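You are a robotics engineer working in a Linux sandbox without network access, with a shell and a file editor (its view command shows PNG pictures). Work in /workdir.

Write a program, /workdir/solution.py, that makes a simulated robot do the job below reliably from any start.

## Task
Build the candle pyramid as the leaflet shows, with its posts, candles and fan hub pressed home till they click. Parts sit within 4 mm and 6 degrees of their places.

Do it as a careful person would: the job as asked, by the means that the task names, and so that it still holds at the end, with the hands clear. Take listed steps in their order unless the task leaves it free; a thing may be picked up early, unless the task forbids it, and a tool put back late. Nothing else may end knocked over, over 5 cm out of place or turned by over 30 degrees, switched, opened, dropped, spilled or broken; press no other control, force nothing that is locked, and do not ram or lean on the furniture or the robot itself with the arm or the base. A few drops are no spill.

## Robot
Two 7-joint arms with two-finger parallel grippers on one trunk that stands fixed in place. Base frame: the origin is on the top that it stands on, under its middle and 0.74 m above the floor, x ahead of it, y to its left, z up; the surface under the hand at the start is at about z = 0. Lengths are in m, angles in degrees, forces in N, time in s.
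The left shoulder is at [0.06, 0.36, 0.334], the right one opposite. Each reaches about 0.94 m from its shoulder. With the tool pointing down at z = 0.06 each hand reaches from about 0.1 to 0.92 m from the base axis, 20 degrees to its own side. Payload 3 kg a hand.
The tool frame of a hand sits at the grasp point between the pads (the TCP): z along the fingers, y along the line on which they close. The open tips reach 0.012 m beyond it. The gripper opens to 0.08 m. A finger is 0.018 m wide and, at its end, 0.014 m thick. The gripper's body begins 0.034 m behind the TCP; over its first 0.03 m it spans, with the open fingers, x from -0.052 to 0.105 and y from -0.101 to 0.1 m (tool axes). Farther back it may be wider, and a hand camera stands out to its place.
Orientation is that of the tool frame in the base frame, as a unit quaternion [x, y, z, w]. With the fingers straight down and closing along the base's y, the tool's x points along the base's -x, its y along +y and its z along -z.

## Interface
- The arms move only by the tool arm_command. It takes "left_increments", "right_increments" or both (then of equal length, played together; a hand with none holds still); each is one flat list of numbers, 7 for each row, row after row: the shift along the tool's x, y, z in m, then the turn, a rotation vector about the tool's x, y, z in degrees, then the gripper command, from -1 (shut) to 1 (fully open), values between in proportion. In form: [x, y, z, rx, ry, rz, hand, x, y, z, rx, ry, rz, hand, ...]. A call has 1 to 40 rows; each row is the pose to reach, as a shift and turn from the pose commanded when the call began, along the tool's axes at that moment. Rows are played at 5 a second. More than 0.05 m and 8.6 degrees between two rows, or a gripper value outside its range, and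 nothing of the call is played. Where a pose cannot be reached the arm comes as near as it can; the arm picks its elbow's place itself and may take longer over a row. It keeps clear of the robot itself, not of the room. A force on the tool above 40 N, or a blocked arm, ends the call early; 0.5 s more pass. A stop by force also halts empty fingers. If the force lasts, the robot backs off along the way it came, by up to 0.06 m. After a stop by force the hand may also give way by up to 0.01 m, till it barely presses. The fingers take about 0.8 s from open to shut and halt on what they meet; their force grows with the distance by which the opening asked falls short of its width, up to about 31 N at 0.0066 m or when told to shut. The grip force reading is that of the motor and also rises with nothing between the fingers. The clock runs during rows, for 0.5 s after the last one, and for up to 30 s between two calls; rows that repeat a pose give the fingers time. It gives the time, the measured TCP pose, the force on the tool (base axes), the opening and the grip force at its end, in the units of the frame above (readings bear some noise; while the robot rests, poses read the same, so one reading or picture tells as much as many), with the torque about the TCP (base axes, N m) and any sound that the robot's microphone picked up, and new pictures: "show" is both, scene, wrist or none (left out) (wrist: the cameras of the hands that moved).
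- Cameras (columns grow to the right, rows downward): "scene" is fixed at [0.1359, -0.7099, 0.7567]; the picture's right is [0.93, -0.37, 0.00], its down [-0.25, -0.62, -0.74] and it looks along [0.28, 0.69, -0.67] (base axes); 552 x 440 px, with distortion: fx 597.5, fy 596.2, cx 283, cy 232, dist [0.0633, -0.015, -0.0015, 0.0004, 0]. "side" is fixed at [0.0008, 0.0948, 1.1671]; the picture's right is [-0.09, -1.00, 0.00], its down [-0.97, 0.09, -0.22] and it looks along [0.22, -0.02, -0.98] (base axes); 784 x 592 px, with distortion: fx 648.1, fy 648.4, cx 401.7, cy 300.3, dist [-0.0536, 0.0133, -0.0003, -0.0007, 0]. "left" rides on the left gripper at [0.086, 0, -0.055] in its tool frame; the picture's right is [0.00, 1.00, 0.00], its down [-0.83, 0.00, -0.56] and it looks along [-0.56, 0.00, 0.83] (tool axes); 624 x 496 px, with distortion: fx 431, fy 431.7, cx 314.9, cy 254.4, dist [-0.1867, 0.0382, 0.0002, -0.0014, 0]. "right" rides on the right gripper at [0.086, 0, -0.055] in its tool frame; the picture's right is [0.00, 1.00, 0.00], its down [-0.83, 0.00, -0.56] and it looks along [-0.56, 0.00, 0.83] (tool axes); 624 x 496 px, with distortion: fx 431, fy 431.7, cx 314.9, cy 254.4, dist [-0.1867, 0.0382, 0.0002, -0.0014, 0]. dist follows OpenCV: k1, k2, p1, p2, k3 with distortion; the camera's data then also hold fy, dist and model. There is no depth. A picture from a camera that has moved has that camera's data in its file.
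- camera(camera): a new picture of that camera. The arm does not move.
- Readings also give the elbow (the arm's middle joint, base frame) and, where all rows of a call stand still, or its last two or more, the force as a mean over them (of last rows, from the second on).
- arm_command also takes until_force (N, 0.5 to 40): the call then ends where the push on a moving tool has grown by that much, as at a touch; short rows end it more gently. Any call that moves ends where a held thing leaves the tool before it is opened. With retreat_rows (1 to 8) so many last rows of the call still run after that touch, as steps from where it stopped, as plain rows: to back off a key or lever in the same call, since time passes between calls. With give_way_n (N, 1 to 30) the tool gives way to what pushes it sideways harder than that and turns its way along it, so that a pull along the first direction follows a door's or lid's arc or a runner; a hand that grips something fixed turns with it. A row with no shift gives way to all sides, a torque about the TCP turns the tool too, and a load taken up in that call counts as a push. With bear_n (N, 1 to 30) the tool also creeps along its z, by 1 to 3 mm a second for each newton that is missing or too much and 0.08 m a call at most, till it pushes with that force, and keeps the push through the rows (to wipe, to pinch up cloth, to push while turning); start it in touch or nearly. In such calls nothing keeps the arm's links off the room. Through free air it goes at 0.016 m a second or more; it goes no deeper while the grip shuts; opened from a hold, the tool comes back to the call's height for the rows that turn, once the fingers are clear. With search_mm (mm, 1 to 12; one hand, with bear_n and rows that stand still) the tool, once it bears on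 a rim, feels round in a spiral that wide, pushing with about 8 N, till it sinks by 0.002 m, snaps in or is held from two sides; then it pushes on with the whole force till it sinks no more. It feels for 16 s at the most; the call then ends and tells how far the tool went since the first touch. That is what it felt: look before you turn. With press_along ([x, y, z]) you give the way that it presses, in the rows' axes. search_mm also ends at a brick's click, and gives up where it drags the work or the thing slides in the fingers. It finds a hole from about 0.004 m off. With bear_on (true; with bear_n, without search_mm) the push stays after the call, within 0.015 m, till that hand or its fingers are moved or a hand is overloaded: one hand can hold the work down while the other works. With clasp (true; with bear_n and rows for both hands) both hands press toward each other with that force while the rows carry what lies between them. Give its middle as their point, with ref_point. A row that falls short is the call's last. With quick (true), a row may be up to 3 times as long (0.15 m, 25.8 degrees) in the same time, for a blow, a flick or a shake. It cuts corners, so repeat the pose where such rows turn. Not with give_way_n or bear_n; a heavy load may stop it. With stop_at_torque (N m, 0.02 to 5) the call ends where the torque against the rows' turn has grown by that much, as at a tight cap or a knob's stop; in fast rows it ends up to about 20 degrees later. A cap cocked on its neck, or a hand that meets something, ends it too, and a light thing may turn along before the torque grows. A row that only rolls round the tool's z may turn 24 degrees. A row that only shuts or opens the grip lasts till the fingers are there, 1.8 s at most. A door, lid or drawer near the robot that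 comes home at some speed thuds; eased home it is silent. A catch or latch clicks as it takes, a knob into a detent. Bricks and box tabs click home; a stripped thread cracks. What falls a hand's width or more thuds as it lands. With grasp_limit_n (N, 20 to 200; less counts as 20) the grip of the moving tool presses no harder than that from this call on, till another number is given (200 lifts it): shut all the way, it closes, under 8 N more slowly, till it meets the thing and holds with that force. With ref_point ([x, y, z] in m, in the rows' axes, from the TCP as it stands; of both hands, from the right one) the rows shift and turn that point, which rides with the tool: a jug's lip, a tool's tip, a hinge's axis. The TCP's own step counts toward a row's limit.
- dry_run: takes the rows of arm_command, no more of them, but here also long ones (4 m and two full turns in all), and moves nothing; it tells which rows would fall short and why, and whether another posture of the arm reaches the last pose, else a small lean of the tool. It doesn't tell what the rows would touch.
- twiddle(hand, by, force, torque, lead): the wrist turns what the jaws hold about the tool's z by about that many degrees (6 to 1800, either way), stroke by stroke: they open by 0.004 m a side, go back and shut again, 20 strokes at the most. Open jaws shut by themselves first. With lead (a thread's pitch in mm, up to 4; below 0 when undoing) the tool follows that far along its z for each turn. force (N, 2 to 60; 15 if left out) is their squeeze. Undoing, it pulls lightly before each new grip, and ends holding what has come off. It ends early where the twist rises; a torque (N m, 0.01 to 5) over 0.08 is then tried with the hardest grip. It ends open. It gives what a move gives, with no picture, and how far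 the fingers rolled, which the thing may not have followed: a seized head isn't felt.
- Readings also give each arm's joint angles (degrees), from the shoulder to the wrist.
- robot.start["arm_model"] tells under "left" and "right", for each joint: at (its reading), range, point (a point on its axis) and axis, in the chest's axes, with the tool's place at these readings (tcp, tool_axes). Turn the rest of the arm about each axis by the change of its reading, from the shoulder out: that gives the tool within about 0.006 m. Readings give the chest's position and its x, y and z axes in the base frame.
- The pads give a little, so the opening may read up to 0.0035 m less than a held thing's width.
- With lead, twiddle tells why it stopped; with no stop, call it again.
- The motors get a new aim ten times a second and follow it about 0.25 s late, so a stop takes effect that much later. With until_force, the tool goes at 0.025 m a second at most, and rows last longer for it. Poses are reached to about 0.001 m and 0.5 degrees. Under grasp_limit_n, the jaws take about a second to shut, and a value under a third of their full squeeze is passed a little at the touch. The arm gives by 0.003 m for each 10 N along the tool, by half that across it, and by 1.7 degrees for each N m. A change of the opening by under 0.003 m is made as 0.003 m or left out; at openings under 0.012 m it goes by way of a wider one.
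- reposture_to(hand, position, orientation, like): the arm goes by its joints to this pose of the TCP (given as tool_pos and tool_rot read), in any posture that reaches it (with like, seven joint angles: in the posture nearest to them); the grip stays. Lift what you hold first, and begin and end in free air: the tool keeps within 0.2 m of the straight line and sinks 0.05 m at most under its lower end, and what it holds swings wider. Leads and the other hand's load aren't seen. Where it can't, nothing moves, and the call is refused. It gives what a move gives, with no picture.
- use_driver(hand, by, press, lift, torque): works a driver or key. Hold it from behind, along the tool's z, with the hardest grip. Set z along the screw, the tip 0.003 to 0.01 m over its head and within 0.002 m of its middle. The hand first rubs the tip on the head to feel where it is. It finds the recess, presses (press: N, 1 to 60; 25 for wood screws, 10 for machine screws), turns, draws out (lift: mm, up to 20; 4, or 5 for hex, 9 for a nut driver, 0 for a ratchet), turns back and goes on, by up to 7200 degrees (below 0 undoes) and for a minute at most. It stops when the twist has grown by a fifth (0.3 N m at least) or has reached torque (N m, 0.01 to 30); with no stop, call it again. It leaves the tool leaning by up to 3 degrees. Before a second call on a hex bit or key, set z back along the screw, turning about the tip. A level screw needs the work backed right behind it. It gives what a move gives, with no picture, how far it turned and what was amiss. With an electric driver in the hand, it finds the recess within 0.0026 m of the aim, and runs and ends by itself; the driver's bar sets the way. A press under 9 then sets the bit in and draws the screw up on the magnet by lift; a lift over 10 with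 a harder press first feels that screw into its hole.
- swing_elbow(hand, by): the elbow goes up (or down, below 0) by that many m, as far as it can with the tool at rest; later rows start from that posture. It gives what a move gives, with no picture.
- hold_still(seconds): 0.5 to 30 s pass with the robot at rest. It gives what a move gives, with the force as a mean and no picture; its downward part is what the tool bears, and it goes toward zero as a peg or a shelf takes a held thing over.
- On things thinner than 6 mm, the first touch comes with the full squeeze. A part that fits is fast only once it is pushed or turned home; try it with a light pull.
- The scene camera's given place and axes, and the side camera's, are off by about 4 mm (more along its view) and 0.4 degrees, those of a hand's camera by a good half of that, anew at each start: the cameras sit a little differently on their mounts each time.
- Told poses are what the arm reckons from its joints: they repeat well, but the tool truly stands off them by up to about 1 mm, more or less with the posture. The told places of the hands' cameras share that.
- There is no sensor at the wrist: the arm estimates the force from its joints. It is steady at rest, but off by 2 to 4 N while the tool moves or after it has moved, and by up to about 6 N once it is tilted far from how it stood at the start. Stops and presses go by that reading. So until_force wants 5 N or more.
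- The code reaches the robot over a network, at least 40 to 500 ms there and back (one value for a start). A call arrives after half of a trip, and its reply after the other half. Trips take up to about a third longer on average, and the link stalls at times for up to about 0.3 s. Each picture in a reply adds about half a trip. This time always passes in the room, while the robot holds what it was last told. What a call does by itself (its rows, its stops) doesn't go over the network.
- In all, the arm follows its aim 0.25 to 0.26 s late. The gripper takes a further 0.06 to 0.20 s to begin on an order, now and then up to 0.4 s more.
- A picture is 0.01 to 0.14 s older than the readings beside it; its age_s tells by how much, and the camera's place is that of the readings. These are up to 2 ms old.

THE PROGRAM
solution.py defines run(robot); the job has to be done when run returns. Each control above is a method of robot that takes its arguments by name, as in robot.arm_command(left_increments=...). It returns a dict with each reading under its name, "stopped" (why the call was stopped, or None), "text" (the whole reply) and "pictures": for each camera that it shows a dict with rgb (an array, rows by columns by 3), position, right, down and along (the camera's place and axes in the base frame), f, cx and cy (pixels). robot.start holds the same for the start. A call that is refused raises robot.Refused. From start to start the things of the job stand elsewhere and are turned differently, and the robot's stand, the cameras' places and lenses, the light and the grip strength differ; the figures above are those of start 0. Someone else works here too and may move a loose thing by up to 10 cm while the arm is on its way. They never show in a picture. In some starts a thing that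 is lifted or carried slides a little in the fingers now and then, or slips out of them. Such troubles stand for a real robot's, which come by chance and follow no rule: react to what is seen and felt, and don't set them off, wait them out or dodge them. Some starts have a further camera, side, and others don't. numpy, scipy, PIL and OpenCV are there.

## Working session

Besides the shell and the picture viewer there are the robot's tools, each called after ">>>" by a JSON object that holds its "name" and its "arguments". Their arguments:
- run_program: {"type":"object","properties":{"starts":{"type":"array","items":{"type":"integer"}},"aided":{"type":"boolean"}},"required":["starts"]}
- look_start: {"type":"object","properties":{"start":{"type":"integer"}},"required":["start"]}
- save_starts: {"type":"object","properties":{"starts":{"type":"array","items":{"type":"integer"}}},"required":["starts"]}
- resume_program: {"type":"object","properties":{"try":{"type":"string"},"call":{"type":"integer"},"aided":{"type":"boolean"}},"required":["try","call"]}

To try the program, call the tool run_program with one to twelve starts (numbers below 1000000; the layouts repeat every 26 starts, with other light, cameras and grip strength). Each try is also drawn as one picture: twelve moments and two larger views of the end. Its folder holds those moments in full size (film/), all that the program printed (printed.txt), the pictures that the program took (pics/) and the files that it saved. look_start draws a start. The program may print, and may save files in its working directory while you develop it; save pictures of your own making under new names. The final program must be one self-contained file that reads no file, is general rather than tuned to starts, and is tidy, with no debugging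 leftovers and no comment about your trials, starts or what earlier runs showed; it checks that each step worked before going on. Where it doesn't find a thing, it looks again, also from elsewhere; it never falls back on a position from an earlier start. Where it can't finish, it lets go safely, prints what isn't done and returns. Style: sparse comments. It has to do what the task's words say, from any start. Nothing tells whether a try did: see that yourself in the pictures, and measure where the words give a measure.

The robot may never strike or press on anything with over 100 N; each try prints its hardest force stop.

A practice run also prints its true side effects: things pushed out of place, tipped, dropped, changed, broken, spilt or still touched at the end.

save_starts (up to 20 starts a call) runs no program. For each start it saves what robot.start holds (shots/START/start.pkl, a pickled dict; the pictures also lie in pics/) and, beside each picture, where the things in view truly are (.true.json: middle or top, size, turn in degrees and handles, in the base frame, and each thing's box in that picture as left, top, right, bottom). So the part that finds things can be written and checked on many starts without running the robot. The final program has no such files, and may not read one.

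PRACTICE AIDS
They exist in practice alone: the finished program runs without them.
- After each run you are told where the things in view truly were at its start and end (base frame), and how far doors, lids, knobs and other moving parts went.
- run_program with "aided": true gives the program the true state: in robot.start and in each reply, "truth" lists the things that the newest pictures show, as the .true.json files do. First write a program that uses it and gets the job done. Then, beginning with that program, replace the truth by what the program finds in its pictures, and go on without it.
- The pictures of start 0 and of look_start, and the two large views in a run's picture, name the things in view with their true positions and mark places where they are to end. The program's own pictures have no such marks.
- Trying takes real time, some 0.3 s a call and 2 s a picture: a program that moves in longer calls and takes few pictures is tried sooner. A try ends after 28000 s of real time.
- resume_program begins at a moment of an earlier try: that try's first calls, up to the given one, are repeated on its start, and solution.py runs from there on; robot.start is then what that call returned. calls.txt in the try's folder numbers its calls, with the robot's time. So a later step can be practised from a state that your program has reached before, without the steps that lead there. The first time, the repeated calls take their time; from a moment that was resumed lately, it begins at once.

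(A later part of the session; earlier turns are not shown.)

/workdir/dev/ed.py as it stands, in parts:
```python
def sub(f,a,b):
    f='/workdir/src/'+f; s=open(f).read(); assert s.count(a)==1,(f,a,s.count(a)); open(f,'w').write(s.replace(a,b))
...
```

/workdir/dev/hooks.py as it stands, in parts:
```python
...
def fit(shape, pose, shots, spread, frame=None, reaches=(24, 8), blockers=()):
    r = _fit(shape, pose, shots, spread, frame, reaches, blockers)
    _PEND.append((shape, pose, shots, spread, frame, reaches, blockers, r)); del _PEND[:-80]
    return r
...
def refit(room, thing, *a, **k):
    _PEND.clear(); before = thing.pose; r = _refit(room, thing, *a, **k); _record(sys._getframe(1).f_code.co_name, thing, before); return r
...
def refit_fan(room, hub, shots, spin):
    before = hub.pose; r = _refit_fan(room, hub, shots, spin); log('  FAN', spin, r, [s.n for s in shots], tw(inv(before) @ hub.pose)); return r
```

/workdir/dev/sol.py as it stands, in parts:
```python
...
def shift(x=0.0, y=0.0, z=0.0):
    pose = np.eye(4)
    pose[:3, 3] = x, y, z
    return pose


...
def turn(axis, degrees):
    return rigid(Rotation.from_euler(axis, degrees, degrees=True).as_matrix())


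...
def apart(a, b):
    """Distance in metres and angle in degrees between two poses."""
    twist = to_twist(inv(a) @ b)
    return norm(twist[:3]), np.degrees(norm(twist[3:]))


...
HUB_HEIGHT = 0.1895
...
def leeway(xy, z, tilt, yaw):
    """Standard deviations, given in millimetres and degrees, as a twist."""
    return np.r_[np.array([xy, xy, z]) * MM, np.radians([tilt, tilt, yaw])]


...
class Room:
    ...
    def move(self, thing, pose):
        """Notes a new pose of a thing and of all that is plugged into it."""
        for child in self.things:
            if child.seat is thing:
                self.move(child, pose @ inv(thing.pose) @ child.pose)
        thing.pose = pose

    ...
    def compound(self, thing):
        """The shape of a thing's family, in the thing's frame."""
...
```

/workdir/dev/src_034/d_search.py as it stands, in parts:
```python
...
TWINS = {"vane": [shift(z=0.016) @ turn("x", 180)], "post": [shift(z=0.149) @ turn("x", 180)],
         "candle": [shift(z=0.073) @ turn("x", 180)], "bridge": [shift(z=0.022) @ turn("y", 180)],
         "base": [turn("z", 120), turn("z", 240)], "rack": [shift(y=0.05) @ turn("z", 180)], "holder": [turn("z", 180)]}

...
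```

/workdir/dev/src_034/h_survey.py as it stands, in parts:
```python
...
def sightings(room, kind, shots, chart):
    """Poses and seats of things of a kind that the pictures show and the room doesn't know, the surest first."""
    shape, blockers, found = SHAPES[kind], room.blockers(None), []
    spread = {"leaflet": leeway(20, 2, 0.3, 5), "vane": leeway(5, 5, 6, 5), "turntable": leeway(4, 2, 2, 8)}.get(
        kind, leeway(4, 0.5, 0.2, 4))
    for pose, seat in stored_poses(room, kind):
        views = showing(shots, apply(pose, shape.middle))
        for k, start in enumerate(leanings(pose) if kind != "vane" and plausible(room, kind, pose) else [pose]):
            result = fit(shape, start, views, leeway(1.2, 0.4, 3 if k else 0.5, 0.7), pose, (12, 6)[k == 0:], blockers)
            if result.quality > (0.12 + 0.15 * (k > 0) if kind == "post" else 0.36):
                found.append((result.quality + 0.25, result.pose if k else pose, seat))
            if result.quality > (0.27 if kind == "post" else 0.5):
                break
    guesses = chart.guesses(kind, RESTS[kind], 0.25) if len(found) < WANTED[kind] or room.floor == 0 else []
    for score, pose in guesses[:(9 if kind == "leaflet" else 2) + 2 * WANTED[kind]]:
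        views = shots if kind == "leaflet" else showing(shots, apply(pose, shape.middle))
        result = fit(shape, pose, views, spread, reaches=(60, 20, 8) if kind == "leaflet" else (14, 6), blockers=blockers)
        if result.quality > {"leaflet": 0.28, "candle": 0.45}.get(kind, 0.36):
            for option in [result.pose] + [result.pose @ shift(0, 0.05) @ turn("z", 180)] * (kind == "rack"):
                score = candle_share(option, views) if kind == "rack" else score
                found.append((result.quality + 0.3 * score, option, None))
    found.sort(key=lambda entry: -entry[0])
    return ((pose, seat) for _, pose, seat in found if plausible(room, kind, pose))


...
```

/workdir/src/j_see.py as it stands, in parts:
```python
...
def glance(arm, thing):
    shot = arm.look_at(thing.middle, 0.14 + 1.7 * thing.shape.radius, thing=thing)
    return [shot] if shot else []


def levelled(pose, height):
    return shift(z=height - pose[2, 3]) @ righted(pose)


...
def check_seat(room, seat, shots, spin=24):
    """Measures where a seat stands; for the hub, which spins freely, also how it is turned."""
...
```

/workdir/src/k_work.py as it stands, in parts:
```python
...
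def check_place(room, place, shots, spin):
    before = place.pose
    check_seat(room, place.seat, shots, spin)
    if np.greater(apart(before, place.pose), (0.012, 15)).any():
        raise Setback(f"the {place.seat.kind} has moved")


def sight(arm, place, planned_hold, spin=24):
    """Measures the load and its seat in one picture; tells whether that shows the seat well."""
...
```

```bash
cd /workdir && cat src/j_see.py && cat dev/t_base.py && cat dev/hooks.py
```

```text
# ---------------------------------------------------------------- keeping track of things

def refit(room, thing, shots, spread, starts=None, reaches=(24, 8), least=0.3, alone=False):
    """Fits a thing, with all that is plugged into it, from each of the starts; keeps the best pose if it is good."""
    shape, blockers = room.compound(thing), room.blockers(thing)
    if alone:
        shape, blockers = thing.shape, [(other.shape, other.pose) for other in room.things if other is not thing]
    fits = [fit(shape, start, shots, spread, shift(*start[:3, 3]) if thing.seat else None, reaches, blockers)
            for start in ([thing.pose] if starts is None else starts)]
    best = max(fits, key=lambda found: found.quality + 30 * min(apply(found.pose, shape.corners)[:, 2].min() + 2 * MM, 0))
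    if best.quality > least:
        room.move(thing, best.pose)
    return best.quality > least


def views_of(room, point, distance, thing, count=2, **options):
    shots = []
    for arm in sorted(nearest_arms(room, point), key=lambda arm: bool(arm.load)):
        if len(shots) < count:
            arm.other.park()
        while len(shots) < count and (shot := arm.look_at(point, distance, unlike=shots, thing=thing, **options)):
            shots.append(shot)
    return shots


def inspect(room, thing):
    """Takes a close look at a thing; tells whether it is where it was thought to be."""
    standing = thing.kind in ("post", "candle") and abs(thing.pose[2, 2]) > 0.8
    shots = views_of(room, thing.middle, 0.12 + 1.7 * room.compound(thing).radius, thing,
                     slants=(35, 50) if standing else (0, 20, 35))
    if standing and thing.seat and thing.seat.kind == "rack":
        return refit(room, thing, shots, leeway(1.5, 0.7, 3, 1), leanings(righted(thing.pose, UP * 0.006)), least=0.27)
    starts = [thing.pose @ twin for twin in (np.eye(4), *TWINS.get(thing.kind, ()))]
    return refit(room, thing, shots, leeway(4, 3, 5, 4), starts, least=0.33 if thing.kind == "post" else 0.38)


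def check_there(room, thing, shot):
    """Makes sure that a part still is where the hand is about to take it, and measures it once more."""
    if thing.seat and not refit(room, thing.seat, [shot], leeway(2.5, 0.7, 0.15, 1), least=0.25):
        raise thing.seat.missed()
    aloft = any(arm.load for arm in room.arms)
    spread = leeway(0.7, 0.2, 1, 1) if thing.seat else leeway(1.5, 1.5, 1, 1) if aloft else leeway(2, 0.7, 0.5, 1.5)
    if not refit(room, thing, [shot], spread, least=0.26 if thing.kind == "post" else 0.35):
        raise thing.missed()


def strays(room, kind, shots, spot):
    """Poses in which the pictures show a part that has come to rest on or against other things."""
    shape, known = SHAPES[kind], room.blockers(None)
    fits = [fit(shape, pose, shots, leeway(3, 3, 7, 7), None, (14, 6), known)
            for pose in stray_guesses(shape, shots, known, spot)[:30]]
    fits = sorted((found for found in fits if found.quality > 0.38), key=lambda found: -found.evidence)
    return [(found.pose, None) for found in fits[:1]]


def find_again(room, thing):
    """Looks for a lost thing where it was, then round that spot, then over the whole table."""
    if thing.middle[2] > 0 and inspect(room, thing):
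        return note_found(thing)
    spot, shots = thing.middle * (1, 1, 0), []
    table = [np.array([x, y * side, 0]) for targets in SURVEYS for side in (1, -1) for x, y in targets]
    for target in [spot, *sorted(table, key=lambda point: norm(point - spot))]:
        views = views_of(room, target, 0.42, thing, 2 if shots else 4)
        shots = shots[-4:] + views
        known, room.things = room.things, [other for other in room.things if not other.rides_on(thing)]
        found = list(sightings(room, thing.kind, shots, Chart(shots, room.blockers(None), 4 * MM)))[:2] if views else []
        found += strays(room, thing.kind, views, target) if thing.kind in PARTS and len(views) > 1 else []
        room.things = known
        for pose, thing.seat in found:
            room.move(thing, pose)
            if inspect(room, thing):
                return note_found(thing)
    thing.searches += 1
    raise Setback(f"the {thing.kind} is nowhere to be seen")


def note_found(thing):
    thing.lost, thing.searches, thing.done = False, 0, thing.done and seated(thing)
    if not seated(thing, 0.008, 22):
        thing.seat = None


def seated(thing, distance=0.003, tilt=6):
    """Whether a part stands in one of its seat's holes."""
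    if not thing.seat:
        return False
    slots = PARTS[thing.kind].slots if thing.seat.kind == PARTS[thing.kind].seat else STORES[thing.kind][1]
    local = inv(thing.seat.pose) @ thing.pose
    return tilt_of(local) < tilt and min(apart(local, slot)[0] for slot in slots) < distance


def check_hold(arm, shot):
    """Measures how the load sits in the fingers."""
    thing, before = arm.load, arm.hold
    pads, blockers = shot.tool @ shift(z=3 * MM), arm.room.blockers(thing)
    spread = np.r_[0.8 * MM, 0.5 * MM, 2 * MM, np.radians([1.5, 4, 1])]

    def fit_from(pose, looser=1):
        return fit(thing.shape, pose, [shot], spread * (looser, 1, 1, 1, 1, 1), pads, (24, 8), blockers)

    best = fit_from(shot.tool @ arm.anchor)
    slid = [fit_from(pads @ shift(z=slide) @ turn("y", pitch) @ inv(pads) @ shot.tool @ before, 2.5)
            for slide in (-0.005, 0, 0.005, 0.01) for pitch in (-22, -11, 0, 11, 22)]
    slid = fit_from(max(slid, key=lambda found: found.evidence).pose, 2.5)
    if slid.quality > 1.12 * best.quality and slid.evidence > best.evidence + 7:
        best, arm.anchor = slid, inv(shot.tool) @ slid.pose
    arm.hold_seen = best.quality > 0.28
    if arm.hold_seen:
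        arm.hold, thing.pose = inv(shot.tool) @ best.pose, best.pose


def has_slid(arm, hold):
    return np.greater(apart(inv(hold), inv(arm.hold)), (0.004, 5)).any()


def extent_in(shot, room, thing):
    """How much of a thing's outline a picture can show."""
    others = [(other.shape, other.pose) for other in room.things if other is not thing]
    return outline(thing.shape, thing.pose, shot, others)[3].sum()


def glance(arm, thing):
    shot = arm.look_at(thing.middle, 0.14 + 1.7 * thing.shape.radius, thing=thing)
    return [shot] if shot else []


def levelled(pose, height):
    return shift(z=height - pose[2, 3]) @ righted(pose)


def refit_fan(room, hub, shots, spin):
    """Fits the hub, which may have spun by up to so many degrees; a far turn has to fit clearly better than a near one."""
    shape, blockers, start = room.compound(hub), room.blockers(hub), levelled(hub.pose, HUB_HEIGHT)
    for step in (60, 12):
        fits = [fit(shape, start @ turn("z", yaw), shots, leeway(1.5, 0.7, 0.3, 4), shift(*start[:3, 3]), (24, 8), blockers)
                for yaw in range(-180, 180, step) if abs(yaw) <= spin]
        best = max(fits, key=lambda found: (found.quality > 0.19, found.evidence + 30 * (apart(found.pose, start)[1] < 30)))
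        if best.quality > 0.27:
            break
    if best.quality > 0.19:
        room.move(hub, best.pose)
        refit(room, hub, shots, leeway(1.5, 0.7, 0.3, 3), [levelled(hub.pose, HUB_HEIGHT)], (8,), 0.35, alone=True)
    return best.quality > 0.19


def check_seat(room, seat, shots, spin=24):
    """Measures where a seat stands; for the hub, which spins freely, also how it is turned."""
    stand = next(thing for thing in room.things if thing.seat is None and seat.rides_on(thing))
    if seat.kind == "hub":
        found = refit_fan(room, seat, shots, spin)
    else:
        found = refit(room, stand, shots, leeway(2.5, 0.7, 0.1, 1.5), [levelled(stand.pose, 0)])
    if not found:
        raise stand.missed()


def check_fitted(room, thing, shots):
    """Makes sure that a part is seen standing in its place."""
    check_seat(room, thing.seat, shots)
    nominal = thing.pose
    if not refit(room, thing, shots, leeway(0.5, 1, 1, 2), least=0.25) or not seated(thing):
        raise thing.missed("is not in its place")
    if thing.kind == "turntable":  # it leans in its bearing until the bridge sets it upright
        thing.pose = nominal


def review(room):
    """Looks at the finished fan, whose vanes only rest in their holes."""
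    hub = room.the("hub")
    shots = views_of(room, hub.middle, 0.3, hub)
    for vane in room.all("vane"):
        check_fitted(room, vane, shots)
import sys; sys.path.insert(0,'/workdir/dev')
from st import *
import resource
run='025_start137'; room=Room(Fake(137)); t=time.time()
shots=[shot_of(run,n) for n in range(12)]
L={x.hand:x.lens for x in (shot_of(run,13),shot_of(run,19))}
for x in shots: x.lens=L[x.hand]
print(resource.getrusage(0).ru_maxrss/1024)
search_all(room,shots); print(missing(room),time.time()-t,resource.getrusage(0).ru_maxrss/1024); fence_off(room,shots); print(resource.getrusage(0).ru_maxrss/1024)
# ---- development hooks
import pickle, time, sys, traceback
np.set_printoptions(precision=1, suppress=True, linewidth=200)
_LOG = open('log.txt', 'w'); _ROOM = [None]; _N = [0]; _FITS = []
def tw(p): t = to_twist(p); return np.r_[t[:3] * 1000, np.degrees(t[3:])]
def ps(p): return f"{p[:3,3]*1000} {Rotation.from_matrix(p[:3,:3]).as_euler('ZYX',degrees=True)}"
def log(*a):
    print('%6.1f c%d' % (_ROOM[0].reply['t'] if _ROOM[0] else 0, _CALLS[0]), *a, file=_LOG, flush=True)
_CALLS = [0]; _SEEN = set()
class _Spy:
    def __init__(s, r): s._r = r; s.start = r.start; s.Refused = r.Refused
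    def __getattr__(s, n):
        f = getattr(s._r, n)
        def g(**k):
            try: out = f(**k)
            except s.Refused as e:
                _CALLS[0] += 1; log('REFUSED', n, str(e)[:150], np.array(k.get('like', []))); raise
            _CALLS[0] += 1
            if out.get('stopped') or out.get('heard'):
                h = k.get('hand') or ('left' if 'left_increments' in k else 'right')
                log('   !', n, str(out.get('stopped'))[:70], 'heard', out.get('heard'), 'F', out.get(h + '_force'), 'z', out.get(h + '_tool_pos', [0] * 3)[2])
            for w in ('leant', 'hardest'):
                if w in out.get('text', '') and out['text'][out['text'].index(w):][:90] not in _SEEN: _SEEN.add(out['text'][out['text'].index(w):][:90]); log('   TEXT', out['text'][max(0, out['text'].index(w) - 40):][:160].replace('\n', ' '))
            s.last = out
            return out
        return g
_room_init = Room.__init__
def _ri(self, robot):
    _room_init(self, _Spy(robot)); _ROOM[0] = self
Room.__init__ = _ri
def _pic(shot):
    return dict(hand=shot.hand, rgb=shot.rgb, position=shot.told[:3, 3], right=shot.told[:3, 0], down=shot.told[:3, 1], along=shot.told[:3, 2], f=shot.focal[0], fy=shot.focal[1], cx=shot.centre[0], cy=shot.centre[1], dist=shot.dist, balls=shot.balls, width=shot.width, offset=shot.lens.offset, table=shot.lens.table, truth=shot.truth, joints=shot.joints)
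_snap = Arm.snap
def _sn(self):
    shot = _snap(self); shot.n = _N[0]; _N[0] += 1; shot.hand = self.hand; shot.joints = self.joints; shot.width = float(self.reading('gripper_width')); shot.truth = self.room.robot.last.get('truth')
    d = _pic(shot); d['rgb'] = cv2.imencode('.png', shot.rgb, [cv2.IMWRITE_PNG_COMPRESSION, 1])[1]
    pickle.dump(d, open('s%03d.pkl' % shot.n, 'wb'))
    log('snap', shot.n, self.hand[0], 'res', tw(inv(self.aim) @ shot.tool), 'q', np.degrees(self.joints).round().astype(int))
    return shot
Arm.snap = _sn
_fit = fit; _PEND = []
def _name(sh): return next((k for k, v in SHAPES.items() if v is sh), None) or getattr(sh, 'parts', None)
def fit(shape, pose, shots, spread, frame=None, reaches=(24, 8), blockers=()):
    r = _fit(shape, pose, shots, spread, frame, reaches, blockers)
    _PEND.append((shape, pose, shots, spread, frame, reaches, blockers, r)); del _PEND[:-80]
    return r
_NAMES = {'pyramid base': 'base', 'tree turntable': 'turntable', 'three-armed bridge': 'bridge', 'fan hub': 'hub', 'turned post': 'post', 'candle': 'candle', 'fan vane': 'vane'}
def _record(who, thing, before, extra=''):
    if not _PEND: return
    shape, pose, shots, spread, frame, reaches, blockers, r = next((p for p in _PEND if p[-1].pose is thing.pose), None) or max(_PEND, key=lambda p: p[-1].quality)
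    _FITS.append(dict(shape=_name(shape), pose=pose, shots=[s.n for s in shots], spread=spread, frame=frame, reaches=reaches, blockers=[(_name(a), b) for a, b in blockers], out=r.pose, q=r.quality, who=who, kind=thing.kind, before=before, all=[(p[-1].quality, p[-1].pose) for p in _PEND]))
    pickle.dump(_FITS, open('fits.pkl', 'wb'))
    log('  f%d' % (len(_FITS) - 1), who, thing.kind, [s.n for s in shots], 'q%.2f' % r.quality, '' if r.pose is thing.pose else 'REJECTED', 'd', tw(inv(before) @ r.pose), '->', extra or ps(r.pose))
_refit = refit
def refit(room, thing, *a, **k):
    _PEND.clear(); before = thing.pose; r = _refit(room, thing, *a, **k); _record(sys._getframe(1).f_code.co_name, thing, before); return r
_check_hold = check_hold
def check_hold(arm, shot):
    _PEND.clear(); thing = arm.load; before = thing.pose; r = _check_hold(arm, shot)
    pad = apply(arm.hold, np.array(PARTS[thing.kind].pad.point) * MM) * 1000; z = -arm.hold[:3, 2]
    _record('hold', thing, before, 'pad %s pitch %.1f roll %.1f w %.1f' % (pad, np.degrees(np.arctan2(z[0], z[2])), np.degrees(np.arcsin(z[1])), shot.width * 1000)); return r
def _trace(name, tell):
    f = globals()[name]
    def g(*a, **k):
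        log(name, tell(*a, **k)); return f(*a, **k)
    globals()[name] = g
_trace('take', lambda thing, c: 'TAKE %s %s cost %.1f grasp %s open %.0f to %s' % (thing.kind, c.arm.hand, c.cost, ps(c.grasp.offered), c.grasp.opening * 1000, c.place and c.place.seat and c.place.seat.kind))
_trace('put', lambda arm, c: 'PUT %s cost %.1f %s' % (arm.load.kind, c.cost, ps(c.place.pose)))
_ho = offset_from; _LAST = [None]
def offset_from(arm, place):
    if _LAST[0] != _CALLS[0]: log('     off', tw(inv(place.pose) @ arm.measured @ arm.hold), 'F', arm.reading('force'), 'w %.1f' % (arm.reading('gripper_width') * 1000))
    _LAST[0] = _CALLS[0]; return _ho(arm, place)
def _si(self, *a):
    Exception.__init__(self, *a); log('SETBACK', *a)
Setback.__init__ = _si
_run = run
def run(robot):
    t = time.process_time()
    try: _run(robot)
    finally: log('END cpu %.0f' % (time.process_time() - t), _mem(), [t.kind[0] for t in _ROOM[0].things if t.done])
_join = Shape.join
def _jo(self, other, pose):
    self.parts = getattr(self, 'parts', []) + [(next(k for k, v in SHAPES.items() if v is other), pose)]
    return _join(self, other, pose)
Shape.join = _jo
_cal = calibrate
def calibrate(lens, *a):
    r = _cal(lens, *a); log('calibrate q%.2f' % r.quality, np.round(np.array(r.per_shot) * 100), ps(r.pose), 'lens', np.round(tw(lens.offset), 2).tolist()); return r
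_survey = survey
def survey(room):
    _survey(room)
    log('MEM', _mem()); log('survey missing', missing(room), [t.kind for t in room.things if t.lost])
    pickle.dump((room.fence, room.bare), open('fence.pkl', 'wb'))
    pickle.dump([(t.kind, t.pose, t.seat and t.seat.kind) for t in room.things], open('room.pkl', 'wb'))
_adv = advance
def advance(room, kind):
    st = dict(things=[(t.kind, t.pose, room.things.index(t.seat) if t.seat else None, t.done, t.lost, list(t.tried)) for t in room.things],
              arms=[(a.lens.offset, a.lens.table, a.aim, a.opening, room.things.index(a.load) if a.load else None, a.hold) for a in room.arms], reply={k: v for k, v in room.reply.items() if k != 'pictures'})
    _STATES[_CALLS[0]] = st; pickle.dump(_STATES, open('states.pkl', 'wb'))
    if _CALLS[0] > 1300 or time.time() - _T0 > 3900: globals()['PATIENCE'] = 0; log('CAP')
    return _adv(room, kind)
_STATES = {}; _T0 = time.time()
_trace('find_again', lambda room, t: 'FIND %s %s' % (t.kind, ps(t.pose)))
def _mem():
    import resource
_refit_fan = refit_fan
def refit_fan(room, hub, shots, spin):
    before = hub.pose; r = _refit_fan(room, hub, shots, spin); log('  FAN', spin, r, [s.n for s in shots], tw(inv(before) @ hub.pose)); return r
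```

```bash
cd /workdir && cat src/k_work.py && diff -r src dev/src_034; cat dev/t_spin2.py; cat dev/st.py; sed -n '/^def calibrate/,/^def /p' src/c_vision.py
```

```text
# ---------------------------------------------------------------- taking and fitting parts

def seize(arm, thing, grasp):
    """Closes the fingers on a part from just in front of it, gently at first."""
    tool, approach = thing.pose @ grasp.offered, arm.aim
    arm.glide(tool @ shift(z=-0.035), tool, speed=0.025, until_force=10)
    if apart(arm.measured, tool)[0] > 0.003:
        touched = arm.room.reply["stopped"]
        arm.glide(approach)
        if touched:
            raise thing.missed("was not reached, as the hand met something")
        thing.tried += [tool] * 3
        raise Setback(f"the {arm.hand} arm fell short of the {thing.kind}")
    arm.grip(grasp.width - MM)
    if not (MM if grasp.rough else grasp.width - 0.004) < arm.grip(0) < grasp.width + 0.004:
        if arm.width > MM:
            arm.grip(min(arm.width + 0.008, WIDE))
        arm.glide(approach)
        raise thing.missed("was missed by the fingers")
    arm.load, arm.hold, arm.anchor, thing.lost = thing, inv(grasp.shut), inv(grasp.shut), False


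def take(thing, choice):
    arm, grasp = choice.arm, choice.grasp
    thing.tried.append(thing.pose @ grasp.offered)
    if not arm.other.load:
        arm.other.park()
    arm.grip(grasp.opening)
    arm.travel(thing.pose @ grasp.offered @ shift(z=-APPROACH), choice.joints)
    check_there(arm.room, thing, arm.snap())
    seize(arm, thing, grasp)
    arm.errand, arm.failures, top = choice, 0, arm.aim[2, 3] + LIFT
    if thing.seat:
        (wobble_out if thing.kind == "vane" else draw_out)(arm, thing)
    if arm.other.load:
        let_go(arm.other, APPROACH, 0)
    else:
        arm.rise_to(top)
    check_hold(arm, arm.snap())


def hand_over(giver):
    """Holds the load out and has the other hand take it by the pad by which it is fitted."""
    thing, hold = giver.load, giver.hold
    giver.failures += 1
    giver.other.park()
    options = (choice for choice in takeovers(giver.other, thing, giver.errand.places)
               if hands_clear(giver.hold, giver.width, choice.grasp))
    for choice in itertools.islice(options, 6):
        if meeting := plan_meeting(giver, choice.grasp):
            pose, joints, choice.joints = meeting
            giver.travel(pose, joints)
            check_hold(giver, giver.snap())
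            if has_slid(giver, hold):
                raise Setback(f"the {thing.kind} slid in the fingers")
            return take(thing, choice)
    raise Setback(f"the other hand can't take the {thing.kind} over")


def draw_out(arm, thing):
    """Draws a part straight out of its hole."""
    upright = righted(thing.pose) @ inv(arm.hold)
    thing.seat = None
    arm.glide(upright, shift(z=(PARTS[thing.kind].depth + 3) * MM) @ upright, speed=0.01)


def wobble_out(arm, vane):
    """Eases a vane out of its square hole, in which it wedges readily, and sees that the holder stays behind."""
    seat, stand, start = vane.seat, vane.seat.pose, arm.measured
    vane.seat = None
    for wobble in (3, 4, 5):
        check_hold(arm, arm.snap())
        peg = righted(vane.pose) @ shift(z=-0.005)
        way = [turn("XY", (wobble * np.cos(k), wobble * np.sin(k) - 1)) @ shift(z=0.0003 * k) for k in range(36)]
        arm.glide(*[peg @ step @ shift(z=0.005) @ inv(arm.hold) for step in (*way, shift(z=0.02))], speed=0.03)
        carried = arm.measured @ inv(start) @ stand
        refit(arm.room, seat, [arm.snap()], leeway(2, 3, 3, 1.5), [stand, shift(z=0.01) @ stand, carried], least=0.25)
        if seat.pose[2, 3] < stand[2, 3] + 0.007:
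            return
        arm.glide(start, speed=0.012, until_force=9)
        arm.room.move(seat, stand)
    let_go(arm)
    vane.seat = seat
    raise Setback(f"the vane sticks in the {seat.kind}")


def over(arm, place, height):
    """The tool pose that has the load so high over its place."""
    return shift(z=height) @ place.pose @ inv(arm.hold)


def offset_from(arm, place):
    return (arm.measured @ arm.hold - place.pose)[:3, 3]


def check_place(room, place, shots, spin):
    before = place.pose
    check_seat(room, place.seat, shots, spin)
    if np.greater(apart(before, place.pose), (0.012, 15)).any():
        raise Setback(f"the {place.seat.kind} has moved")


def sight(arm, place, planned_hold, spin=24):
    """Measures the load and its seat in one picture; tells whether that shows the seat well."""
    shot = arm.snap()
    check_hold(arm, shot)
    if has_slid(arm, planned_hold) or place.seat and not arm.hold_seen:
        raise Setback(f"the {arm.load.kind} slid in the fingers")
    extent = extent_in(shot, arm.room, place.seat) if place.seat else 0
    if extent > 18:
        check_place(arm.room, place, [shot], spin)
    return extent > 18


def likeliest_hole(touches):
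    """How far a hole is off where it is seen, judged by the spots at which a part came to rest on its bevelled rim."""
    spots = np.array(list(itertools.product(np.arange(-4.5, 4.6, 0.25), repeat=2)))
    odds = (1 + dot(spots, spots) / 4) ** -2
    if touches:
        touches = np.array(touches) / MM
        gaps = norm(spots[:, None] - touches[:, :2])
        rim = touches[:, 2] - np.minimum(gaps, 2)
        odds *= ((1 - np.exp(-gaps ** 4)) / (0.7 + (rim - rim.mean(1, keepdims=True)) ** 2)).prod(1)
    return spots[odds.argmax()] * MM


def insert(arm, place, planned_hold):
    """Lowers the load into its hole, feeling for that where it isn't quite as seen."""
    kind, touches = arm.load.kind, []
    home = 0.006 if PARTS[kind].clicks else 0.0025
    for attempt in range(11):
        if not arm.glide(over(arm, place, place.depth + 0.007), speed=0.025, until_force=12):
            raise Setback(f"the {kind} met something on its way down")
        sight(arm, place, planned_hold)
        arm.clicked, aside = False, shift(*likeliest_hole(touches))
        way = [aside @ over(arm, place, height) for height in np.linspace(place.depth + 0.005, -0.001, 4)]
        arm.glide(*way, speed=0.01, until_force=9 if attempt else 7)
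        offset = offset_from(arm, place)
        if home < offset[2] < 0.008:
            arm.glide(way[-1], speed=0.006, until_force=12)
        if offset_from(arm, place)[2] < home + 0.002:
            return
        touches += [offset] * int(offset[2] < place.depth + 0.004)
        arm.rise_to(way[0][2, 3], speed=0.03)
    raise Setback(f"the {kind} did not go in")


def press_home(arm):
    for force in (18, 26, 34):
        if not arm.clicked and arm.glide(shift(z=-0.005 - 0.0005 * force) @ arm.aim, speed=0.008, until_force=force):
            arm.rise_to(arm.measured[2, 3])
    return arm.clicked


def let_go(arm, back=0.025, up=0.045):
    thing, arm.load = arm.load, None
    arm.grip(arm.width + (0.004 if thing.kind == "vane" and thing.done else 0.008))
    clear = arm.aim @ shift(z=-back)
    arm.glide(clear, shift(z=up) @ clear, speed=0.05)


def put(arm, choice):
    thing, hold, place, room = arm.load, arm.hold, choice.place, arm.room
    thing.tried.append(over(arm, place, 0))
    arm.failures += 1
    arm.other.park()
    arm.travel(over(arm, place, place.hover), choice.joints)
    seen = sight(arm, place, hold, spin=180)
    if place.seat and (not seen or place.seat.kind == "hub" and arm.failures > 1):
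        check_place(room, place, glance(arm, place.seat), spin=180)
        arm.travel(over(arm, place, place.hover), choice.joints)
    top = arm.aim[2, 3]
    try:
        arm.glide(over(arm, place, place.hover))
        if place.seat:
            insert(arm, place, hold)
        else:
            arm.glide(over(arm, place, -0.002), speed=0.02, until_force=8)
    except Setback:
        arm.rise_to(top)
        raise
    thing.done = place.final_for(thing) and (not PARTS[thing.kind].clicks or press_home(arm))
    let_go(arm)
    if place.seat:
        thing.pose, thing.seat, shot = place.pose, place.seat, arm.snap()
        check_fitted(room, thing, [shot] + (glance(arm, place.seat) if extent_in(shot, room, place.seat) < 18 else []))


def deliver(arm):
    """Takes the load where it was meant to go; failing that, to another of its places or to a spare one."""
    thing, errand, planner = arm.load, arm.errand, Planner(arm, arm.load)
    if arm.failures >= 4 or errand.grasp.rough:
        return lay_down(arm)
    if not errand.place:
        return hand_over(arm)
    others = final_places(arm.room, thing.kind) if errand.place.final_for(thing) else []
    goals = [errand.places, others, spare_places(arm.room, thing)][min(arm.failures, 2):]
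    choice = min((planner.to_put(arm.hold, places, 2.5 * MM) for places in goals),
                 key=lambda option: max(option.cost, errand.cost + 1.5))
    return put(arm, choice) if choice.arm and arm.hold_seen else lay_down(arm)


def lay_down(arm):
    """Lowers the load onto a free spot of the table just as it is held."""
    thing, pose = arm.load, arm.aim @ arm.hold
    places = table_places(arm.room, thing, pose)
    if arm.failures > 5 and arm.failures % 2 == 0:
        places = [Place(None, shift(z=-apply(pose, thing.shape.corners)[:, 2].min()) @ pose)]
    for height in (0, 0.005, 0.015, 0.03):
        choice = Planner(arm, thing).to_put(arm.hold, [Place(None, shift(z=height) @ place.slot) for place in places])
        if choice.arm:
            put(arm, choice)
            raise thing.missed("was laid down, since it could not be fitted as it was held")
    arm.failures += 1
    raise Setback(f"there is no room to lay the {thing.kind} down")


def fetch(room, thing, places):
    if thing.seat is None and not inspect(room, thing):
        raise thing.missed()
    choice = plan_fetch(room, thing, places)
    if not choice.arm:
        thing.tried.append(np.eye(4))
        raise Setback(f"no grasp takes the {thing.kind} to its place")
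    take(thing, choice)


# ---------------------------------------------------------------- the job

PATIENCE = 50  # steps in a row without a part fitted, after which the job is given up


def still_to_do(room):
    counts = {kind: WANTED[kind] - sum(thing.done and not thing.lost for thing in room.all(kind)) for kind in PARTS}
    return [kind for kind, count in counts.items() for _ in range(count)]


def advance(room, kind):
    laden = [arm for arm in room.arms if arm.load]
    lost = [thing for thing in room.things if thing.lost and (thing.kind == kind or thing.kind not in PARTS)
            and not any(arm.load is thing for arm in laden)]
    if lost:
        find_again(room, lost[0])
    elif laden:
        deliver(laden[0])
    elif kind == "turntable" and (thing := hemmed_in(room)):
        fetch(room, thing, [])
    else:
        fetch(room, *next_pair(room, kind))
    if not still_to_do(room):
        review(room)


def build(room):
    steps, fewest = 0, np.inf
    while (todo := still_to_do(room)) and steps < PATIENCE and all(thing.searches < 3 for thing in room.things):
        steps, fewest = (steps + 1) * (len(todo) >= fewest), min(fewest, len(todo))
        attempt(advance, room, todo[0])


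def attempt(step, *arguments):
    try:
        step(*arguments)
    except Setback as setback:
        print(f"Setback: {setback}.")
        return False
    return True


def run(robot):
    room = Room(robot)
    if attempt(survey, room):
        build(room)
    for arm in room.arms * 4:
        attempt(lay_down if arm.load else Arm.park, arm)
    todo = still_to_do(room)
    print(f"Not fitted: {', '.join(todo)}." if todo else "The pyramid is built.")
diff -r src/i_plan.py dev/src_034/i_plan.py
116c116
<         merit -= np.maximum(0.32 - reach, 0) + (3 if arm.load is thing else 0.4) * np.maximum(reach - 0.72, 0)
---
>         merit -= np.maximum(0.32 - reach, 0) + 0.4 * np.maximum(reach - 0.72, 0)
diff -r src/j_see.py dev/src_034/j_see.py
133,148c133
< def refit_fan(room, hub, shots, spin):
<     """Fits the hub, which may have spun by up to so many degrees; a far turn has to fit clearly better than a near one."""
<     shape, blockers, start = room.compound(hub), room.blockers(hub), levelled(hub.pose, HUB_HEIGHT)
<     for step in (60, 12):
<         fits = [fit(shape, start @ turn("z", yaw), shots, leeway(1.5, 0.7, 0.3, 4), shift(*start[:3, 3]), (24, 8), blockers)
<                 for yaw in range(-180, 180, step) if abs(yaw) <= spin]
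<         best = max(fits, key=lambda found: (found.quality > 0.19, found.evidence + 30 * (apart(found.pose, start)[1] < 30)))
<         if best.quality > 0.27:
<             break
<     if best.quality > 0.19:
<         room.move(hub, best.pose)
<         refit(room, hub, shots, leeway(1.5, 0.7, 0.3, 3), [levelled(hub.pose, HUB_HEIGHT)], (8,), 0.35, alone=True)
<     return best.quality > 0.19
< 
< 
< def check_seat(room, seat, shots, spin=24):
---
> def check_seat(room, seat, shots):
152c137,139
<         found = refit_fan(room, seat, shots, spin)
---
>         spun = [levelled(seat.pose, HUB_HEIGHT) @ turn("z", yaw) for yaw in range(0, 360, 12)]
>         found = any(refit(room, seat, shots, leeway(1.5, 0.7, 0.3, 4), starts, least=0.27) for starts in (spun[:1], spun))
>         refit(room, seat, shots, leeway(1.5, 0.7, 0.3, 3), [levelled(seat.pose, HUB_HEIGHT)], (8,), 0.35, alone=True)
diff -r src/k_work.py dev/src_034/k_work.py
98,105c98
< def check_place(room, place, shots, spin):
<     before = place.pose
<     check_seat(room, place.seat, shots, spin)
<     if np.greater(apart(before, place.pose), (0.012, 15)).any():
<         raise Setback(f"the {place.seat.kind} has moved")
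< 
< 
< def sight(arm, place, planned_hold, spin=24):
---
> def sight(arm, place, planned_hold):
113c106
<         check_place(arm.room, place, [shot], spin)
---
>         check_seat(arm.room, place.seat, [shot])
170,172c163,164
<     seen = sight(arm, place, hold, spin=180)
<     if place.seat and (not seen or place.seat.kind == "hub" and arm.failures > 1):
<         check_place(room, place, glance(arm, place.seat), spin=180)
---
>     if not sight(arm, place, hold) and place.seat:
>         check_seat(room, place.seat, glance(arm, place.seat))
import sys,time; sys.path.insert(0,'/workdir/dev')
from viz import *
import sol
rng=np.random.default_rng(1)
class R:
    def __init__(s,g): s.g=g; s.things=[]
    def compound(s,h): return s.g['shape']
    def blockers(s,h): return s.g['blockers']
    def move(s,h,p): h.pose=p
refit_fan.__globals__['refit']=lambda *a,**k:True
for r in sys.argv[1:]:
    run=rundir(r); F=ld(run,'fits'); last=None
    for i,f in enumerate(F):
        if f['who']=='<genexpr>' and f['kind']=='hub' and f['shots']!=last and f['q']>0.22:
            last=f['shots']; g=fit_of(run,i); d=norm(g['shots'][0].eye-g['pose'][:3,3])
            n=len(f['shape'])-1 if isinstance(f['shape'],list) else 0
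            if n==6 or (d<0.17 and f['q']>0.31): continue
            o=[]
            for off,spin in (((0,180),(60,180),(rng.uniform(-180,180),180)) if d>0.17 else ((0,24),(14,24))):
                h=Thing('hub',g['pose']@turn('z',off)); ok=refit_fan(R(g),h,g['shots'],spin)
                o.append('%4.0f->%s'%(off,'%4.0f'%tw(inv(f['out'])@h.pose)[5] if ok else 'none'))
            print(r,i,'n',n,'d %.3f q %.2f'%(d,f['q']),*o,flush=True)
        elif f['who']=='<genexpr>': last=f['shots']
import sys; sys.path.insert(0,'/workdir/dev')
from viz import *
class Fake:
    def __init__(s,st): s.start=pickle.load(open(f'/workdir/shots/{st%26}/start.pkl','rb'))
def state(run,call):
    S=ld(run,'states'); c=max(k for k in S if k<=call); st=S[c]
    room=Room(Fake(int(run.split('start')[1]))); room.floor=0; room.reply=dict(st['reply'])
    if os.path.exists(f'/workdir/runs/{run}/fence.pkl'): room.fence,room.bare=ld(run,'fence')
    room.things=[Thing(k,p,None,d,l,0,tr) for k,p,s,d,l,tr in st['things']]
    for t,row in zip(room.things,st['things']): t.seat=None if row[2] is None else room.things[row[2]]
    for a,(off,tab,aim,op,load,hold) in zip(room.arms,st['arms']):
        a.lens.offset,a.lens.table,a.aim,a.opening,a.hold=off,tab,aim,op,hold; a.load=None if load is None else room.things[load]
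    return room
def setq(arm,q):
    arm.room.reply[arm.hand+'_joint angles']=np.degrees(q); p=arm.chain.tool(q); arm.aim=p
    arm.room.reply[arm.hand+'_tool_pos']=p[:3,3]; arm.room.reply[arm.hand+'_tool_rot']=Rotation.from_matrix(p[:3,:3]).as_quat()
def calibrate(lens, base, shots, blockers=()):
    """Finds the camera's true seat on its mount from several views of the base; returns the base's fit."""
    shape = SHAPES["base"]
    seen = [fit(shape, base, [shot], leeway(5, 4, 0.5, 2), blockers=blockers) for shot in shots]
    good = [(shot, inv(shot.pose) @ found.pose) for shot, found in zip(shots, seen) if found.quality > 0.35]
    if len(good) < 3:
        return Fit(base)
    spread = np.r_[leeway(20, 0.4, 0.03, 10), leeway(3, 3, 0.3, 0.3)]
    shots, before, rows, gaps = [shot for shot, _ in good], lens.offset, [], []
    for shot, relative in good:
        turned = shot.pose[:3, :3]
        rows.append(np.c_[np.eye(3), -turned] / MM)
        gaps.append(((shot.pose @ relative)[:3, 3] - base[:3, 3]) / MM)
    rough = np.linalg.lstsq(np.vstack([*rows, np.diag(1 / spread[[0, 1, 2, 6, 7, 8]])]),
                            np.r_[np.concatenate(gaps), np.zeros(6)], rcond=None)[0]
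    lens.offset = before @ shift(*rough[3:])
    pose = rigid(righted(good[0][0].pose @ good[0][1])[:3, :3], base[:3, 3] + rough[:3])
    for reach, widths in ((8, (4, 3, 2)), (4, (2, 1.5, 1)), (3, (1, 0.8, 0.8))):
        frame = shift(*pose[:3, 3])
        scan = Scan(shape, pose, shots, frame, reach, blockers)
        start = np.r_[0, 0, pose[2, 3], np.cross(UP, pose[:3, 2]), to_twist(lens.offset)]
        step = scan.solve(np.c_[scan.motion, scan.lens_motion], start, spread, widths)
        pose, lens.offset = frame @ from_twist(step[:6]) @ inv(frame) @ pose, lens.offset @ from_twist(step[6:])
    return fit(shape, pose, shots, leeway(1, 0.1, 0.01, 1), reaches=(), blockers=blockers)
```

```bash
cd /workdir && cp -r src dev/src_037 && cd dev && python - <<'E'
from ed import *
sub('d_search.py','''         "base": [turn("z", 120), turn("z", 240)], "rack": [shift(y=0.05) @ turn("z", 180)], "holder": [turn("z", 180)]}''',
'''         "base": [turn("z", yaw) for yaw in range(12, 360, 12)], "rack": [shift(y=0.05) @ turn("z", 180)],
         "holder": [turn("z", 180)]}''')
sub('h_survey.py','''        result = fit(shape, pose, views, spread, reaches=(60, 20, 8) if kind == "leaflet" else (14, 6), blockers=blockers)
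''','''        starts = [pose] + [pose @ twin for twin in TWINS["base"] if kind == "base"]
        result = max((fit(shape, start, views, spread, None, (60, 20, 8) if kind == "leaflet" else (14, 6), blockers)
                      for start in starts), key=lambda option: option.quality)
''')
s=open('../src/j_see.py').read()
a=s.index('def refit_fan'); b=s.index('def check_seat')
s=s[:a]+'''def refit_fan(room, hub, shots, whole):
    """Fits the hub. Other turns of it are tried where the pictures show it whole, or where the known turn doesn't fit."""
    shape, blockers, start = room.compound(hub), room.blockers(hub), levelled(hub.pose, HUB_HEIGHT)
    for step, least in ((60, 0.3) if whole else (360, 0.22), (12, 0.22)):
        fits = [fit(shape, start @ turn("z", yaw), shots, leeway(1.5, 0.7, 0.3, 4), shift(*start[:3, 3]), (24, 8), blockers)
                for yaw in range(0, 360, step)]
        best = max(fits, key=lambda found: (found.quality > 0.2, found.evidence + 30 * (apart(found.pose, start)[1] < 30)))
        if best.quality > least:
            room.move(hub, best.pose)
            refit(room, hub, shots, leeway(1.5, 0.7, 0.3, 3), [levelled(hub.pose, HUB_HEIGHT)], (8,), 0.35, alone=True)
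            return True
    return False


'''+s[b:]
s=s.replace('def check_seat(room, seat, shots, spin=24):','def check_seat(room, seat, shots, whole=False):').replace('refit_fan(room, seat, shots, spin)','refit_fan(room, seat, shots, whole)')
open('../src/j_see.py','w').write(s)
sub('k_work.py','''def check_place(room, place, shots, spin):
    before = place.pose
    check_seat(room, place.seat, shots, spin)''','''def check_place(room, place, shots, whole=False):
    before = place.pose
    check_seat(room, place.seat, shots, whole)''')
sub('k_work.py','def sight(arm, place, planned_hold, spin=24):','def sight(arm, place, planned_hold):')
sub('k_work.py','check_place(arm.room, place, [shot], spin)','check_place(arm.room, place, [shot])')
sub('k_work.py','seen = sight(arm, place, hold, spin=180)','seen = sight(arm, place, hold)')
sub('k_work.py','glance(arm, place.seat), spin=180)','glance(arm, place.seat), whole=True)')
s=open('hooks.py').read().replace('shots, spin)','shots, whole)').replace("'  FAN', spin,","'  FAN', whole,"); open('hooks.py','w').write(s)
E
cd /workdir && grep -n spin src/*.py; python build.py && python dev/lint.py; head -30 dev/viz.py; grep -n "class Place" -A22 src/*.py
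```

```text
src/e_chain.py:10:def spin(axis, angles):
src/e_chain.py:61:            step[..., :3, :3] = spin(axis, angle)
src/e_chain.py:79:        link = motion[..., :3, :3] @ spin(a7, -d7)
src/e_chain.py:83:        p, r = times(link.swapaxes(-1, -2), back), spin(a4, -d4) @ v - u
src/e_chain.py:85:        d5 = angle_about(a5, times(spin(a6, d6), p[:, :, None]), r[:, :, None])
src/e_chain.py:86:        ball = link[:, :, None] @ spin(a6, -d6) @ spin(a5, -d5) @ spin(a4, -d4)[:, :, None]
src/e_chain.py:88:        d1 = angle_about(a1, spin(a2, d2) @ a3, (ball @ a3)[..., None, :])
src/e_chain.py:89:        d3 = angle_about(a3, (a1 @ ball)[..., None, :], a1 @ spin(a2, d2))
src/f_room.py:106:        """A thing and all that is plugged into it, except for what spins freely."""
src/j_see.py:148:    """Measures where a seat stands; for the hub, which spins freely, also how it is turned."""
unused ['run'] long []
import sys; sys.path.insert(0,'/workdir/dev')
from sol import *
import sol,pickle,time
np.set_printoptions(precision=2,suppress=True,linewidth=170)
def ld(run,n): return pickle.load(open(f'/workdir/runs/{run}/{n}.pkl','rb'))
def overlay(shot,items,size=480,pad=12,blockers=(),full=False):
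    px=[outline(sh,po,shot,blockers)[1] for sh,po in items]; allp=np.vstack(px)
    if full or not len(allp): c=shot.size/2; r=shot.size[0]/2
    else: lo,hi=allp.min(0),allp.max(0); c=(lo+hi)/2; r=(hi-lo).max()/2+pad
    s=size/2/r; M=np.array([[-s,0,size/2+s*c[0]],[0,-s,size/2+s*c[1]]])
    im=cv2.warpAffine(np.ascontiguousarray(shot.rgb[:,:,::-1]),M,(size,size),flags=cv2.INTER_CUBIC)
    for k,p in enumerate(px):
        for u,v in p@M[:,:2].T+M[:,2]: cv2.circle(im,(int(u*16),int(v*16)),14,[(255,0,0),(0,255,0),(255,255,0),(255,0,255)][k%4],-1,cv2.LINE_AA,4)
    return im
def sheet(ims,c=4,name='m'):
    ims=list(ims)
    c=min(c,len(ims))
    while len(ims)%c: ims.append(ims[0]*0)
    cv2.imwrite(f'/workdir/v/{name}.png',np.vstack([np.hstack(ims[i:i+c]) for i in range(0,len(ims),c)]))
def ps(p): return f"{p[:3,3]*1000} ypr {Rotation.from_matrix(p[:3,:3]).as_euler('ZYX',degrees=True)}"
def tw(p): t=to_twist(p); return np.r_[t[:3]*1000,np.degrees(t[3:])]
def survey(run):
    L={h:Lens() for h in HANDS}; out=[]
    for d in ld(run,'survey'):
        s=Shot(d,L[d['hand']]); s.balls=d['balls']; s.blockers=[(fingers_shape(round(d['width']*1000)),s.tool)]; s.hand=d['hand']; out.append(s)
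    return out
import glob
sys.path.insert(0,'/workdir'); 
import os; os.chdir('/workdir')
from summ import things as _things
src/i_plan.py:47:class Place:
src/i_plan.py-48-    seat: Thing
src/i_plan.py-49-    slot: np.ndarray
src/i_plan.py-50-    depth: float = 0.0
src/i_plan.py-51-    cramped: bool = False
src/i_plan.py-52-
src/i_plan.py-53-    @property
src/i_plan.py-54-    def pose(self):
src/i_plan.py-55-        return self.seat.pose @ self.slot if self.seat else self.slot
src/i_plan.py-56-
src/i_plan.py-57-    @property
src/i_plan.py-58-    def hover(self):
src/i_plan.py-59-        """How far over it a part is brought: given room, clear of the pyramid wherever that may have been pushed."""
src/i_plan.py-60-        roomy = max(self.depth + 0.06, 0.235 - self.pose[2, 3]) if self.seat else 0.06
src/i_plan.py-61-        return self.depth + 0.025 if self.cramped else roomy
src/i_plan.py-62-
src/i_plan.py-63-    def final_for(self, thing):
src/i_plan.py-64-        return self.seat is not None and self.seat.kind == PARTS[thing.kind].seat
src/i_plan.py-65-
src/i_plan.py-66-
src/i_plan.py-67-@dataclass
src/i_plan.py-68-class Grasp:
src/i_plan.py-69-    """The tool's pose in a thing's frame as the fingers come round it, and once they have squared it."""
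```

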